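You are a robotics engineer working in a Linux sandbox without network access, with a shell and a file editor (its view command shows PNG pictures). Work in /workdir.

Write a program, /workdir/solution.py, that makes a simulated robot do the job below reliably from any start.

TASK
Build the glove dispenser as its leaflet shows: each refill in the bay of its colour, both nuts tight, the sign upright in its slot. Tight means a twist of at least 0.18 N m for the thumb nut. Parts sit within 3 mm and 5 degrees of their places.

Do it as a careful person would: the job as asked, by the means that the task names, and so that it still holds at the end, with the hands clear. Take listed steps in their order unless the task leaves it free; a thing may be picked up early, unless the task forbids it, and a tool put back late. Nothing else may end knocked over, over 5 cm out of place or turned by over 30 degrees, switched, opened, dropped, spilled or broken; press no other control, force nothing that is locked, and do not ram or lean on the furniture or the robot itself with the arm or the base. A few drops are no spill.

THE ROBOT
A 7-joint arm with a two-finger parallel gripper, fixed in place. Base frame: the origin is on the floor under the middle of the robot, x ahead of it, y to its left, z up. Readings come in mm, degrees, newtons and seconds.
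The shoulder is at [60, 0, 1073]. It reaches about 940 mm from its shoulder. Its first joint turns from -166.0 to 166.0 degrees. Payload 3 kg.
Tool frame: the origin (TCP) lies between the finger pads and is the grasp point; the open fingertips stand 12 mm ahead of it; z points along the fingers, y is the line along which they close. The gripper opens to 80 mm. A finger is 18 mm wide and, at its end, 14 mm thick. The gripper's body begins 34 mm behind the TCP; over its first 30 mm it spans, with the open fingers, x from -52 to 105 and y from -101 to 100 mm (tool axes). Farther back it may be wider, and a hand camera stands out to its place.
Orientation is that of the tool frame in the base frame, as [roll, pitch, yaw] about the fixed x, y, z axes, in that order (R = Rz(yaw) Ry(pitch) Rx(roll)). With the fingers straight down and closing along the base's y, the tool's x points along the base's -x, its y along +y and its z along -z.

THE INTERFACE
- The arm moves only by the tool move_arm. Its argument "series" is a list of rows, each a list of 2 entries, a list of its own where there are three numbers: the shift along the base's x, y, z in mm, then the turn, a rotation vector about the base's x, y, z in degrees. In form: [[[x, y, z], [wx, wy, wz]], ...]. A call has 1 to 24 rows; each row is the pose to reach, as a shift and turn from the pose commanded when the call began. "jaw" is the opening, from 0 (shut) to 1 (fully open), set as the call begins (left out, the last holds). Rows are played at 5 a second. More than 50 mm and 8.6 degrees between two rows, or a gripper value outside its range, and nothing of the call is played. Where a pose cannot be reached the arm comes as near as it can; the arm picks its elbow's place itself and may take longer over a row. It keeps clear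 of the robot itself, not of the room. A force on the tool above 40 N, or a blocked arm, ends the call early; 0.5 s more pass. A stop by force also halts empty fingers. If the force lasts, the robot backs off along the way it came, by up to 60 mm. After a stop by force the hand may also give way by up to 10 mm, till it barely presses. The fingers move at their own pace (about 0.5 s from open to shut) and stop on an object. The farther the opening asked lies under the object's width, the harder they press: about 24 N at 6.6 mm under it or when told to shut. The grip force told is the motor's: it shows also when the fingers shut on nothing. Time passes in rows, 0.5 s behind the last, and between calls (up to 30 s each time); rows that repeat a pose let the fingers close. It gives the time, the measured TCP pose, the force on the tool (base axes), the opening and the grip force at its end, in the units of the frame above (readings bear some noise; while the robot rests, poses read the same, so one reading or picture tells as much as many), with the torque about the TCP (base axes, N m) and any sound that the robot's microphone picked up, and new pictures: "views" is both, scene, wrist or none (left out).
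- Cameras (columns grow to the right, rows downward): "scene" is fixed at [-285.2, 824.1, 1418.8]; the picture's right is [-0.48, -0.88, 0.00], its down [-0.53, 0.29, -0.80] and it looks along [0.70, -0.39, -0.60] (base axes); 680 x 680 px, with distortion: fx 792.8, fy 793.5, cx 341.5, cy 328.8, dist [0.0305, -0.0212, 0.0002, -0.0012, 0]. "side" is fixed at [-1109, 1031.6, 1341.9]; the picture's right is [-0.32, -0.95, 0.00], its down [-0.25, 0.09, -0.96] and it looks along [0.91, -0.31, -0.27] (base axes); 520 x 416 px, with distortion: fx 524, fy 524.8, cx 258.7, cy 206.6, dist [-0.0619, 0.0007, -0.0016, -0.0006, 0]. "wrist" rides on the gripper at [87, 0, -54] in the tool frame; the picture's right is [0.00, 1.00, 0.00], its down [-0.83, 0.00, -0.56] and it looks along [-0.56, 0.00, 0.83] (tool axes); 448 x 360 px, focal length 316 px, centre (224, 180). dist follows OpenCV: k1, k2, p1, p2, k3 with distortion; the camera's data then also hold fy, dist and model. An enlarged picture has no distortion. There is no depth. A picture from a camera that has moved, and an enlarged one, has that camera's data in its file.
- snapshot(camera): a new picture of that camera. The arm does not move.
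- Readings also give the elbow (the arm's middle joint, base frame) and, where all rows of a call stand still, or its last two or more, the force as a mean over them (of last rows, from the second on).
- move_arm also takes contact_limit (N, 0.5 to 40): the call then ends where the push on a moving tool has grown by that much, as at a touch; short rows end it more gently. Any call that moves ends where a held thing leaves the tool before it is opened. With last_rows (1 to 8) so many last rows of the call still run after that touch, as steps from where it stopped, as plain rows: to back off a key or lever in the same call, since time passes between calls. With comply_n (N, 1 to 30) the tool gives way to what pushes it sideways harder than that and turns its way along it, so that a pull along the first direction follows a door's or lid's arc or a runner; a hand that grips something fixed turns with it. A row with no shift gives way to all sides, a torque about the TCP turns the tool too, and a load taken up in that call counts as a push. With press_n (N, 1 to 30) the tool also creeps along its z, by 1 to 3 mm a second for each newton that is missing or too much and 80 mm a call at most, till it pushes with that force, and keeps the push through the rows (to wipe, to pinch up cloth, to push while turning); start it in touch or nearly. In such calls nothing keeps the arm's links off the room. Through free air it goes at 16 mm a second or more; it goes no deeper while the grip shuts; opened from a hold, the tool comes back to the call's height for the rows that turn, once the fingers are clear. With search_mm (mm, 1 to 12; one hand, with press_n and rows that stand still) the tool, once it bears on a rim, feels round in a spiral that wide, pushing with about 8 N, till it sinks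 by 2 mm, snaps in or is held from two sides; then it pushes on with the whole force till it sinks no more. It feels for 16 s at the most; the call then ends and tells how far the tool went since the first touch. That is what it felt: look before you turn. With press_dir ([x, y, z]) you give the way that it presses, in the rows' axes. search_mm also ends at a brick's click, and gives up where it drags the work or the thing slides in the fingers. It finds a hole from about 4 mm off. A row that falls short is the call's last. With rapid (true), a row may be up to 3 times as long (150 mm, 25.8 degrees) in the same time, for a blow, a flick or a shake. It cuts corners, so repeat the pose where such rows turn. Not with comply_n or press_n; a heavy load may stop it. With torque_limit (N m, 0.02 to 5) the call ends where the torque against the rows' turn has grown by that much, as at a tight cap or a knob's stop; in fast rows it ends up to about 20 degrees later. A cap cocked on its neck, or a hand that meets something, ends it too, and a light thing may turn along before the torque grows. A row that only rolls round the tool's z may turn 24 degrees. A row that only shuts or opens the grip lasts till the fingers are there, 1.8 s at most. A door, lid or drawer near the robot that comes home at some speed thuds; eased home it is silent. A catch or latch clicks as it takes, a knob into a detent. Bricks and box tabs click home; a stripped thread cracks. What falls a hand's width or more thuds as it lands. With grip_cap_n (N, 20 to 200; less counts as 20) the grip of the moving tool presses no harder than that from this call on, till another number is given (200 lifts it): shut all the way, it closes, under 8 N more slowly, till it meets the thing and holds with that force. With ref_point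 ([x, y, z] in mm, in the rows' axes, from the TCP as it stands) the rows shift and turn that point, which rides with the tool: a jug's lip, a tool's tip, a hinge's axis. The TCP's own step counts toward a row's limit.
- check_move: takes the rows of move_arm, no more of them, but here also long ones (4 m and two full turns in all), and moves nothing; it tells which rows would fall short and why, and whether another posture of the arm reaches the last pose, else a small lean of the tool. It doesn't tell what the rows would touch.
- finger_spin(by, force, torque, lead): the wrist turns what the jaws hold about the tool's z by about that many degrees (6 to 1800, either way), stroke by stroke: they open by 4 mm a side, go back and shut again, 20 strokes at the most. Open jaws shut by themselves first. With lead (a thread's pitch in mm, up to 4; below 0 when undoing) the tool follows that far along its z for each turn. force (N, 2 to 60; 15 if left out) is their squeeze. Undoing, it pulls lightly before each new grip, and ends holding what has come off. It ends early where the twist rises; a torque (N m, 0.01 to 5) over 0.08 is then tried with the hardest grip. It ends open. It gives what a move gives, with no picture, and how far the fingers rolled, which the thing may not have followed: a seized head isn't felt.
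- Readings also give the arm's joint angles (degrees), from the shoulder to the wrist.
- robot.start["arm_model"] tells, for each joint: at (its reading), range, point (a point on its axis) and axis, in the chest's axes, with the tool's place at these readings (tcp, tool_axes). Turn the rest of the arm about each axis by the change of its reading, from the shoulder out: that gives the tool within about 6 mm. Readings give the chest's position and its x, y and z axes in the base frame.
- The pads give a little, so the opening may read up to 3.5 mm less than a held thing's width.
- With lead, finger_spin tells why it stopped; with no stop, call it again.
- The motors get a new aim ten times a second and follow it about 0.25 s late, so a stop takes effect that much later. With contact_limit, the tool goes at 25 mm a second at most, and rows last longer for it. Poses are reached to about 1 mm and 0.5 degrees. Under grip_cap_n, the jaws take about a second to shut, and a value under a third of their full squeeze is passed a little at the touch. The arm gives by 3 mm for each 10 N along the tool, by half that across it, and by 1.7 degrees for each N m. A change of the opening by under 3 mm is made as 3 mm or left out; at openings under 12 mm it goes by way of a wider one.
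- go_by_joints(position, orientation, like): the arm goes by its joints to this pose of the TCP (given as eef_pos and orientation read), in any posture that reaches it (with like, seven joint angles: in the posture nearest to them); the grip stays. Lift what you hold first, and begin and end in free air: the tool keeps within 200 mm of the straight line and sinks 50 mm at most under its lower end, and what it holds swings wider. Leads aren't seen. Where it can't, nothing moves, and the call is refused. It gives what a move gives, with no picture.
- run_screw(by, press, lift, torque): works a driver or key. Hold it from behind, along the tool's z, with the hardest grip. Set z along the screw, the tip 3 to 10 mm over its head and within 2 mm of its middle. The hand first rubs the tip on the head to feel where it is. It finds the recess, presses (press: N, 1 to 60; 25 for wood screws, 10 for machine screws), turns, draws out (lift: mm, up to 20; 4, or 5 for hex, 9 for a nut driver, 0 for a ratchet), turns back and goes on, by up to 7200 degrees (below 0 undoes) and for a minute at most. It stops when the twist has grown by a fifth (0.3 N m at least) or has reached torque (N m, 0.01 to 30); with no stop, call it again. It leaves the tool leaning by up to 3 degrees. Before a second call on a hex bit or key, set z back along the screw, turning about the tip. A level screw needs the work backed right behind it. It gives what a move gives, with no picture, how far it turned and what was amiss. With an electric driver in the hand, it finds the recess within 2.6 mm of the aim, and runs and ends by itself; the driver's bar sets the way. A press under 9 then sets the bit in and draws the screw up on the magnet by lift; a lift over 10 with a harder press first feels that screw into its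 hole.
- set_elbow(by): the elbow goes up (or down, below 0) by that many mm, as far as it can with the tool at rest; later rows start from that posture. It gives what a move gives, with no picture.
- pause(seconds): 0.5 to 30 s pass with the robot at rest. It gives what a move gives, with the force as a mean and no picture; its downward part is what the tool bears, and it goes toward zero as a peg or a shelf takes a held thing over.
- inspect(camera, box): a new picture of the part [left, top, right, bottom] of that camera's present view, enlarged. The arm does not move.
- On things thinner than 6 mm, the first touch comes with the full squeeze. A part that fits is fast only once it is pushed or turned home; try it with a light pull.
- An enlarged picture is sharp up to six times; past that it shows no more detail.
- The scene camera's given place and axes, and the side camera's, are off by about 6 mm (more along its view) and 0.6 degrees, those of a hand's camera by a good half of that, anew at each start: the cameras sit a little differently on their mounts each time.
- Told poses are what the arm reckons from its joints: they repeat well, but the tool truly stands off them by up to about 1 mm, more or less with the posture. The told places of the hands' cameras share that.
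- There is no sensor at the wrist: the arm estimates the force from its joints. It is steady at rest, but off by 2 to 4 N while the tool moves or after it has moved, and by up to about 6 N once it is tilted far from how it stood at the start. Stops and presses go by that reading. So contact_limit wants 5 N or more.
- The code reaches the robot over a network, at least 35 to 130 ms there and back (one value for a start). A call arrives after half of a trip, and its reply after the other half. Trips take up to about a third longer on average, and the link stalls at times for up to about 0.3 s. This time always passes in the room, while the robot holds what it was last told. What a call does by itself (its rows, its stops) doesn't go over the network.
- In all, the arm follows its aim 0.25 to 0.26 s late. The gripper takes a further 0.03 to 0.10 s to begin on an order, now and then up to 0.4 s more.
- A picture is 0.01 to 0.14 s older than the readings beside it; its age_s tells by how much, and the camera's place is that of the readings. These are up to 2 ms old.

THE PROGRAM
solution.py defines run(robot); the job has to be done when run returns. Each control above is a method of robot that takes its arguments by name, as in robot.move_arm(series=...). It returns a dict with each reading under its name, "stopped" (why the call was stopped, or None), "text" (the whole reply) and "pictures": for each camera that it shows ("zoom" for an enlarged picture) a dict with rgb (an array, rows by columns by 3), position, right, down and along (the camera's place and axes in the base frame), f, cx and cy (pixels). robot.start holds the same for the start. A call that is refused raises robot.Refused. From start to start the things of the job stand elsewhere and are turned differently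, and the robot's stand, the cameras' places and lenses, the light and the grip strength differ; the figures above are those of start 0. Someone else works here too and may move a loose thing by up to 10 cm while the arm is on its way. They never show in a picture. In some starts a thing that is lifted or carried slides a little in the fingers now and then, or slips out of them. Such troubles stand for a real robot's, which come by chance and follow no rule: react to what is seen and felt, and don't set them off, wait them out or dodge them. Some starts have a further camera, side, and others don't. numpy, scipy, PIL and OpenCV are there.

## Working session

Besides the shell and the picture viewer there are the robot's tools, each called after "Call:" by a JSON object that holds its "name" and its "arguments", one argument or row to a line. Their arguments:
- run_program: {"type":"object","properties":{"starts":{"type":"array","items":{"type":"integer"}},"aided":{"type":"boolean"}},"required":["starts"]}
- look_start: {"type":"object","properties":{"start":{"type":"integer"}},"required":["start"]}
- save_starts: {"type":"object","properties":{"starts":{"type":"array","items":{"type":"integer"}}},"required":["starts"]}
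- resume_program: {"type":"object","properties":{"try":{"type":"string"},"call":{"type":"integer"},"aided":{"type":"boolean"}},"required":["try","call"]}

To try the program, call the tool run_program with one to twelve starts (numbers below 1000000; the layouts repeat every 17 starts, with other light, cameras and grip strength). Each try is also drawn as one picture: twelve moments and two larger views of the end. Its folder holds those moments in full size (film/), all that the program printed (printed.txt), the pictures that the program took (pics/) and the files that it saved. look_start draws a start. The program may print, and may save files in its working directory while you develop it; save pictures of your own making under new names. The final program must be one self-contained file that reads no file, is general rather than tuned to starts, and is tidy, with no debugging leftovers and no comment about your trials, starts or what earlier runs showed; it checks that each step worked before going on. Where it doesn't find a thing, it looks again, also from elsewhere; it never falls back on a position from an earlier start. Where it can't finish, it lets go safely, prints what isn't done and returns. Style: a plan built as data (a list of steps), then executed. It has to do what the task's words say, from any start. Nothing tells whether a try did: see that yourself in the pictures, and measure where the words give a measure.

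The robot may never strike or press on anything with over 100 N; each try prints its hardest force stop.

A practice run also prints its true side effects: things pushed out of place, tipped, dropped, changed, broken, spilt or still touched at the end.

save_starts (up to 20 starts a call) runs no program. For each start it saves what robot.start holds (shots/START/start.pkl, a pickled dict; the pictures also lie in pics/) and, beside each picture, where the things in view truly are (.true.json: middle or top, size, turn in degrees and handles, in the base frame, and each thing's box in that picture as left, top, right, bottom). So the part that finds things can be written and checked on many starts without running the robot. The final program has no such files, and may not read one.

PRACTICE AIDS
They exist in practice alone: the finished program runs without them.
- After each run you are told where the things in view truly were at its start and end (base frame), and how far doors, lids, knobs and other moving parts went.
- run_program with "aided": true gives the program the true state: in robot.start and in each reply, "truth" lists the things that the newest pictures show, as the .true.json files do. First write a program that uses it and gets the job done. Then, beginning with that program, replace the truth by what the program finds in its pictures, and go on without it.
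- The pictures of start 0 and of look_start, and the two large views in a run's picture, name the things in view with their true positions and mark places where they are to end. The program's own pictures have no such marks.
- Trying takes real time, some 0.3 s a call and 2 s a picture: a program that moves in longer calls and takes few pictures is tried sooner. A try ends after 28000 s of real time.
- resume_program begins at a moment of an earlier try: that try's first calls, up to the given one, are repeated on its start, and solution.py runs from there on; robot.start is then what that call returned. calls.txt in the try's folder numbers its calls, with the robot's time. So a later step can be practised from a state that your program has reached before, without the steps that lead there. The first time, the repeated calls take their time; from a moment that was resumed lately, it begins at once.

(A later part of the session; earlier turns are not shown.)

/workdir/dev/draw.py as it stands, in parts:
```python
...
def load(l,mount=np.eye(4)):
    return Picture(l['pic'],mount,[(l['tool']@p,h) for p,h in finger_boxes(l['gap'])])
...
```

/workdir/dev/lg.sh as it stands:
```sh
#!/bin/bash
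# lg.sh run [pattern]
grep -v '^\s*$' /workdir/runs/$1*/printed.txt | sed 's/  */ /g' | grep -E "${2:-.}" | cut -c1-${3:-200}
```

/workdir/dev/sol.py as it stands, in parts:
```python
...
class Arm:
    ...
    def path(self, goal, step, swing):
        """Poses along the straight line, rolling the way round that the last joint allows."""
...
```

```bash
cd /workdir; python - <<'E'
import cv2,numpy as np
L=[('6',55),('3',23),('6',80),('8',33)]
ims=[cv2.resize(cv2.imread(f'runs/022_start{s}/fit{n:03d}.jpg'),None,fx=.75,fy=.75,interpolation=cv2.INTER_AREA) for s,n in L]
cv2.imwrite('v/a.png',np.vstack([np.hstack(ims[:2]),np.hstack(ims[2:])]))
E
dev/lg.sh 022_start3 . 200 | grep -v "move_a 2 \[\[" | grep -B9 -A7 "FIT23 " | cut -c1-170;  dev/lg.sh 022_start8 . 200 | grep -v "move_a 2 \[\[" | grep -B9 -A1 "FIT23 " | cut -c1-170
```

```text
 FIT22 see_loose x1 sup 0.93 col 0.83 seen 1.00 moved [-0.15 0.02 0.23 0.15 0.07 -0.01] at [211.94 753.5 760.11] yaw 136.77 sd [0.12 0.11 0.11 0.16 0.17 0.16]
 #104 t138 move_a 5 [[-0.0, -0.0, -24.4], [0.0, 0.0, 0.0]] {'contact_limit': 7} -> [211.7, 753.4, 792.2] F[-0.8, 1.4, 0.7] g51.8/0.0 q7 -130.2 ez 1114 
 TRUE blue glove refill [211.0, 755.0, 784.0] -43.0 1
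 #106 t141 move_a 5 [[0.0, 0.0, 25.0], [0.0, 0.0, 0.0]] -> [212.0, 753.7, 816.5] F[-0.7, -0.6, 0.0] g39.5/39.1 q7 -130.3 ez 1128 
> line_up
 TRUE blue glove refill [211.0, 754.0, 916.0] -43.0 0
 #107 t142 move_a 5 [[0.0, 0.0, 137.6], [0.0, 0.0, 0.0]] -> [211.4, 753.8, 954.6] F[-1.2, 0.0, 0.1] g39.3/39.1 q7 -132.3 ez 1187 
 TRUE blue glove refill [411.0, 483.0, 916.0] -115.0 0
 #108 t145 move_a 10 [[200.1, -271.3, -0.4], [-0.1, -0.0, -72.2]] -> [411.3, 482.8, 954.5] F[-2.4, 2.3, 0.1] g39.3/39.3 q7 -83.1 ez 1335 
 FIT23 see_load x1 sup 0.75 col 1.00 seen 0.75 moved [ 0.47 1.11 -6.51 0.09 0.16 0.06] at [412.41 481.82 915.69] yaw -115.24 sd [0.08 0.08 0.12 0.12 0.12 0.11]
 FIT24 refit_base x1 sup 0.89 col 0.50 seen 0.35 moved [ 0.34 0.49 -0.5 0. 0. 0.01] at [436.69 537. 732.35] yaw 64.77 sd [0.05 0.04 0.12 0.04 0.04 0.03]
 TRUE blue glove refill [410.0, 484.0, 791.0] -115.0 0
 #111 t147 move_a 4 [[-2.2, 1.7, -124.3], [-0.3, 0.1, 0.0]] -> [410.1, 484.0, 829.3] F[-1.4, -1.2, 0.3] g39.3/38.7 q7 -75.4 ez 1281 
 FIT25 see_load x1 sup 0.91 col 0.98 seen 0.75 moved [-0.13 -0.76 0.42 0.14 0. -0. ] at [410.47 483.22 790.92] yaw -115.24 sd [0.09 0.09 0.17 0.13 0.14 0.13]
 FIT26 refit_base x1 sup 0.79 col 1.00 seen 0.27 moved [ 0.15 -0.03 0.25 -0.02 -0. 0.05] at [436.78 537.12 732.6 ] yaw 64.81 sd [0.07 0.04 0.07 0.04 0.04 0.04]
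 FIT27 refine_base x1 sup 0.97 col 1.00 seen 0.04 moved [ 0.01 -0.02 0.08 -0. 0. -0. ] at [436.8 537.12 732.67] yaw 64.81 sd [0.08 0.09 0.34 0.01 0.01 0.01]
> insert
 TRUE blue glove refill [376.0, 776.0, 785.0] -47.0 1
 #101 t131 move_a 5 [[0.0, 0.0, 25.0], [0.0, 0.0, 0.0]] -> [357.7, 758.8, 819.0] F[0.0, 1.0, -1.9] g39.6/32.2 q7 40.8 ez 1137 
> line_up
 TRUE blue glove refill [376.0, 774.0, 923.0] -47.0 3
 #102 t133 move_a 5 [[0.0, 0.0, 140.4], [0.0, 0.0, 0.0]] -> [358.0, 757.7, 958.6] F[-1.7, -1.9, -1.7] g39.6/31.7 q7 37.8 ez 1202 
 TRUE blue glove refill [427.0, 405.0, 925.0] 29.0 3
 #103 t136 move_a 11 [[80.6, -375.2, 0.8], [0.4, 0.2, 76.1]] -> [438.5, 383.1, 960.2] F[-2.6, -0.4, -1.2] g39.6/32.1 q7 -77.1 ez 1370 
 TRUE blue glove refill [426.0, 404.0, 919.0] 29.0 3
 #104 t137 move_a 1 [[0.1, -0.6, -5.6], [-0.0, -0.1, -0.2]] -> [438.1, 382.2, 954.0] F[-2.8, 0.9, -1.1] g39.6/32.1 q7 -76.7 ez 1368 
 FIT23 see_load x1 sup 0.99 col 0.77 seen 0.52 moved [-0.3 1.8 -2.42 3.63 0.18 0.09] at [425.06 405.76 917.77] yaw -150.56 sd [0.17 0.13 0.2 0.18 0.17 0.2 ]
 FIT24 refit_base x1 sup 0.86 col 0.50 seen 0.30 moved [ 0.21 0.01 0.05 -0.01 -0.01 -0.08] at [476.66 436.75 731.65] yaw 29.19 sd [0.05 0.08 0.12 0.04 0.04 0.04]
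```

View /workdir/v/a.png

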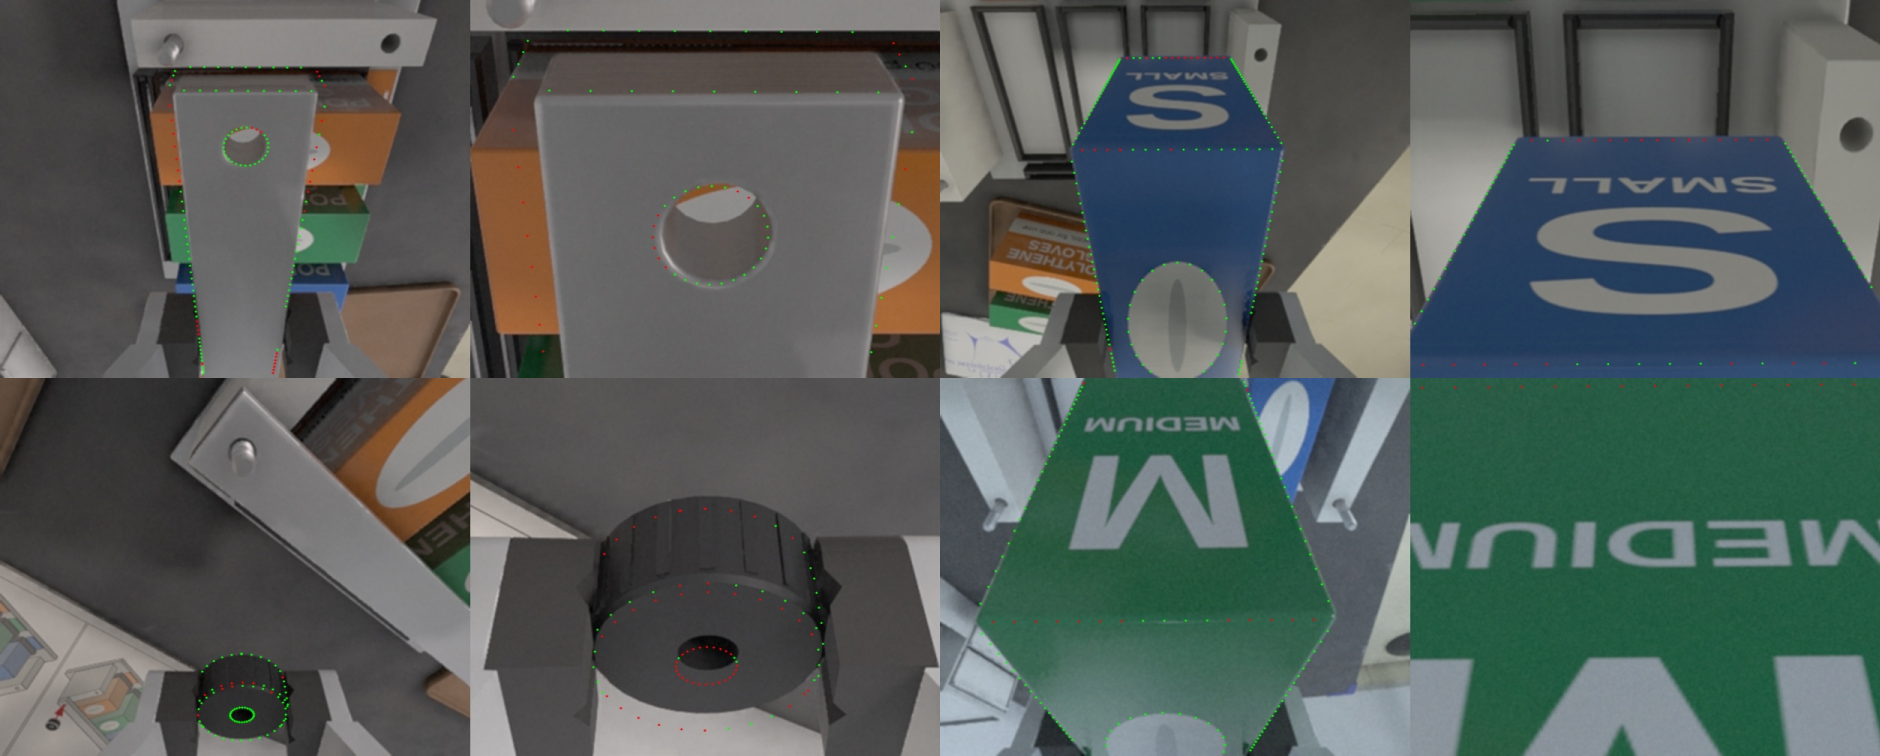

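```bash
cd /workdir; python - <<'E'
import json,glob,numpy as np,os
for s in (6,4,8):
    fs=sorted(glob.glob(f'runs/022_start{s}/pics/*.json')); fs=[f for f in fs if 'true' not in f]
    prev=None; out=[]
    for f in fs:
        d=json.load(open(f)); n=int(os.path.basename(f).split('_')[0])
        if 'zoom' in f and prev and prev[0]==n-1: out.append((n,round(float(np.linalg.norm(np.subtract(d['position'],prev[1]['position']))),1),round(float(np.degrees(np.linalg.norm(np.subtract(d['along'],prev[1]['along'])))),2)))
        prev=(n,d)
    print(s,[o for o in out if o[1]>0.25], len(out))
print(d)
E
dev/lg.sh 022_start6 . 200 | grep -B5 -A5 "FIT80 " | cut -c1-170
```

```text
6 [(80, 0.8, 0.05), (115, 0.6, 0.03), (173, 0.4, 0.02), (234, 1.0, 0.15), (262, 0.3, 0.01), (282, 1.1, 0.32), (365, 1.1, 0.05), (366, 0.5, 0.01), (445, 0.3, 0.01)] 38
4 [(81, 0.4, 0.03), (193, 0.5, 0.19), (224, 0.5, 0.05), (272, 0.5, 0.02), (321, 0.4, 0.02), (322, 0.5, 0.03)] 39
8 [(79, 0.4, 0.12), (242, 0.4, 0.02), (246, 0.8, 0.1), (247, 0.4, 0.04)] 19
{'position': [544.6, 163.1, 854.6], 'right': [0.5013, 0.8653, 0.0001], 'down': [0.7155, -0.4147, 0.562], 'along': [0.4864, -0.2817, -0.8271], 'f': 948.4, 'cx': 255.5, 'cy': 156.0, 'age_s': 0.049}
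 #320 t523 move_a 13 [[-64.9, 285.3, -0.7], [0.1, 0.0, 91.1]] -> [582.2, 517.0, 899.6] F[0.0, 1.2, 0.8] g25.1/26.0 q7 -30.3 ez 1241 
 FIT78 see_load x1 sup 0.89 col 1.00 seen 0.85 moved [-0.13 0.36 -0.22 -0.01 0.11 0. ] at [582.34 516.85 890.12] yaw 171.00 sd [0.05 0.26 0.16 0.3 0.28 0.01]
 FIT79 refit_base x1 sup 0.84 col 0.50 seen 0.22 moved [-0.35 0.26 1.26 -0.01 0.02 0.01] at [468.57 511.57 731.48] yaw -48.75 sd [0.05 0.08 0.12 0.03 0.03 0.03]
 TRUE thumb nut [584.0, 520.0, 849.0] 42.0 0
 #324 t524 move_a 2 [[0.6, 1.2, -42.3], [-0.1, 0.4, 0.2]] -> [583.2, 519.1, 857.9] F[1.1, -0.4, 0.4] g25.1/26.0 q7 -30.6 ez 1220 
 FIT80 see_load x45 sup 0.60 col 1.00 seen 0.90 moved [-0.15 -0.88 -1. -2.65 0.21 -0.01] at [583.53 519.83 847.42] yaw 171.39 sd [0.06 0.36 0.22 0.57 0.37 0.01]
 FIT81 refit_base x1 sup 0.83 col 0.50 seen 0.16 moved [-0.27 -0.04 -0.93 -0.01 -0.01 -0.16] at [468.35 511.75 730.55] yaw -48.92 sd [0.06 0.11 0.13 0.04 0.04 0.05]
 FIT82 refine_base x1 sup 0.78 col 0.50 seen 0.05 moved [ 0.53 -0.03 -0.06 -0. 0. 0. ] at [468.68 511.33 730.49] yaw -48.92 sd [0.05 0.11 0.31 0.01 0.01 0.01]
> insert
 TRUE thumb nut [574.0, 457.0, 845.0] 42.0 3
 #328 t529 move_a 5 [[-9.7, -61.1, -3.6], [-2.9, 0.6, -0.3]] -> [573.6, 457.4, 854.0] F[0.2, -0.6, 0.9] g25.1/26.4 q7 -31.6 ez 1257 
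```

```bash
cd /workdir; dev/lg.sh 022_start4 "OFF|search_mm|contact_limit|TEXT mean" 420 | sed -n 2,26p | sed 's/; the commanded.*//; s/\[\[.*\]\]//; s/mean force.*the tool went/went/' | cut -c1-210 | awk '!s[$0]++'; echo; dev/lg.sh 022_start7 "OFF|search_mm|> fit" 420 | sed 's/; the commanded.*//; s/\[\[.*\]\]//' | awk '!s[$0]++' | grep -A8 -B3 search_mm | cut -c1-200
```

```text
 #48 t64 move_a 5  {'contact_limit': 10} -> [549.8, 592.7, 885.5] F[-1.1, 2.0, -0.9] g18.0/34.9 q7 -76.6 ez 1196 
 OFF [-0.08 0.17 91.36 0.21 -0.26 -0.14]
 #49 t65 move_a 24  {'contact_limit': 10} -> [549.7, 593.3, 876.1] F[-0.7, 1.4, 1.6] g18.0/35.2 q7 -76.2 ez 1193 stopped in row 5: the force on the tool changed by as much as was asked
 OFF [-0.51 0.43 82.38 0.85 0.15 -0.22]
 #51 t73 move_a 5  {'press_n': 10, 'search_mm': 3, 'press_dir': [0, 0, -1]} -> [548.3, 595.4, 855.2] F[-0.8, 3.0, 1.1] g18.0/35.1 q7 -72.9 ez 1181 stopped in row 5: it sank and bears again, or is held from two 
 TEXT went since the first touch: [-1.6, 2.1, -20.8] | stopped in row 5: it sank and bears again, or is held from two sides
 OFF [-0.82 -1.34 61.5 2.55 0. -2.42]
 #52 t74 move_a 17  {'contact_limit': 10} -> [548.4, 595.3, 854.6] F[-0.7, 1.3, 0.1] g18.0/34.6 q7 -72.9 ez 1180 stopped in row 4: the force on the tool changed by as much as was asked
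 OFF [-1.39 -1.02 60.84 3.11 0.22 -2.29]
 #54 t81 move_a 5  {'press_n': 10, 'search_mm': 3, 'press_dir': [0, 0, -1]} -> [551.2, 593.6, 808.4] F[-0.3, 1.1, 1.5] g18.0/35.0 q7 -75.1 ez 1156 stopped in row 5: it sank and bears again, or is held from two 
 TEXT went since the first touch: [2.2, -2.1, -45.5] | stopped in row 5: it sank and bears again, or is held from two sides
 OFF [-2.33 0.22 14.62 -0.99 0.1 -2.39]
 #55 t83 move_a 9  {'contact_limit': 10} -> [551.3, 593.7, 808.4] F[-0.5, 0.4, 1.8] g18.0/35.1 q7 -75.1 ez 1156 stopped in row 4: the force on the tool changed by as much as was asked
 OFF [-2.14 0.08 14.51 -1.45 0.35 -2.46]
 #57 t96 move_a 5  {'press_n': 10, 'search_mm': 3, 'press_dir': [0, 0, -1]} -> [549.7, 588.9, 793.1] F[-0.3, -0.1, 0.5] g18.0/35.2 q7 -76.5 ez 1151 stopped in row 5: it sank and bears again, or is held from two
 TEXT went since the first touch: [-1.8, -4.8, -15.2] | stopped in row 5: it sank and bears again, or is held from two sides
 OFF [ 2.47 3.03 -0.81 -0.36 -0.08 -0.15]
 OFF [ 2.32 2.65 -0.44 -0.2 -0.08 -0.12]
 #59 t110 move_a 5  {'press_n': 10, 'search_mm': 3, 'press_dir': [0, 0, -1]} -> [547.2, 590.1, 792.7] F[-2.2, 2.6, 1.4] g18.0/34.8 q7 -76.3 ez 1151 stopped in row 5: it sank and bears again, or is held from two
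 TEXT went since the first touch: [-2.6, 0.9, -0.3] | stopped in row 5: it sank and bears again, or is held from two sides
 OFF [ 3.4 0.08 -0.84 -0.2 -0.18 -0.02]

 OFF [ 0.53 -0.75 0.22 -0.16 -0.22 -0.18]
 OFF [-0.22 0.29 94.81 -0.17 -0.06 0.06]
 OFF [ 0.54 -2.09 53.91 -2.59 -0.26 -0.15]
 #80 t113 move_a 5  {'press_n': 10, 'search_mm': 3, 'press_dir': [0, 0, -1]} -> [606.3, 561.6, 795.3] F[0.8, -1.4, 0.0] g18.1/24.2 q7 -79.5 ez 1114 stopped in row 5: it sank and bears again, or is hel
 OFF [ 0.12 -3.05 0.04 -0.69 -0.66 0.38]
 OFF [-0.12 -2.49 -0.11 0.07 -0.64 0.39]
> fit blue refill
 OFF [-0.23 0.04 6.4 -0.21 -0.26 0.17]
 OFF [-0.56 -0.74 0.01 -0.19 -0.14 -0.16]
> fit green refill
 OFF [ 0.2 0.32 5.9 0.23 0.07 -0.03]
 OFF [-0.61 -0.11 -0.05 -0.3 0.03 -0.09]
--
> fit keeper bar
 OFF [ 0.33 0.15 20.19 -0.68 0.11 0.14]
 OFF [ 0.02 -0.46 9.52 -5.4 -0.1 0.3 ]
 #233 t301 move_a 5  {'press_n': 10, 'search_mm': 3, 'press_dir': [0, 0, -1]} -> [457.7, 491.7, 818.4] F[-0.2, -2.8, -0.7] g23.7/24.2 q7 17.4 ez 1278 stopped in row 5: it sank and bears again, or is h
 OFF [-1.43 -0.15 -0.37 -3.1 0.05 -0.79]
 OFF [-1.36 -0.03 0.38 -1.18 0.07 -0.78]
> fit thumb nut
 OFF [0.4 0.15 9.59 0.11 0.05 0.11]
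 OFF [ 0.55 -0.11 5.23 0.29 0.04 0.01]
```

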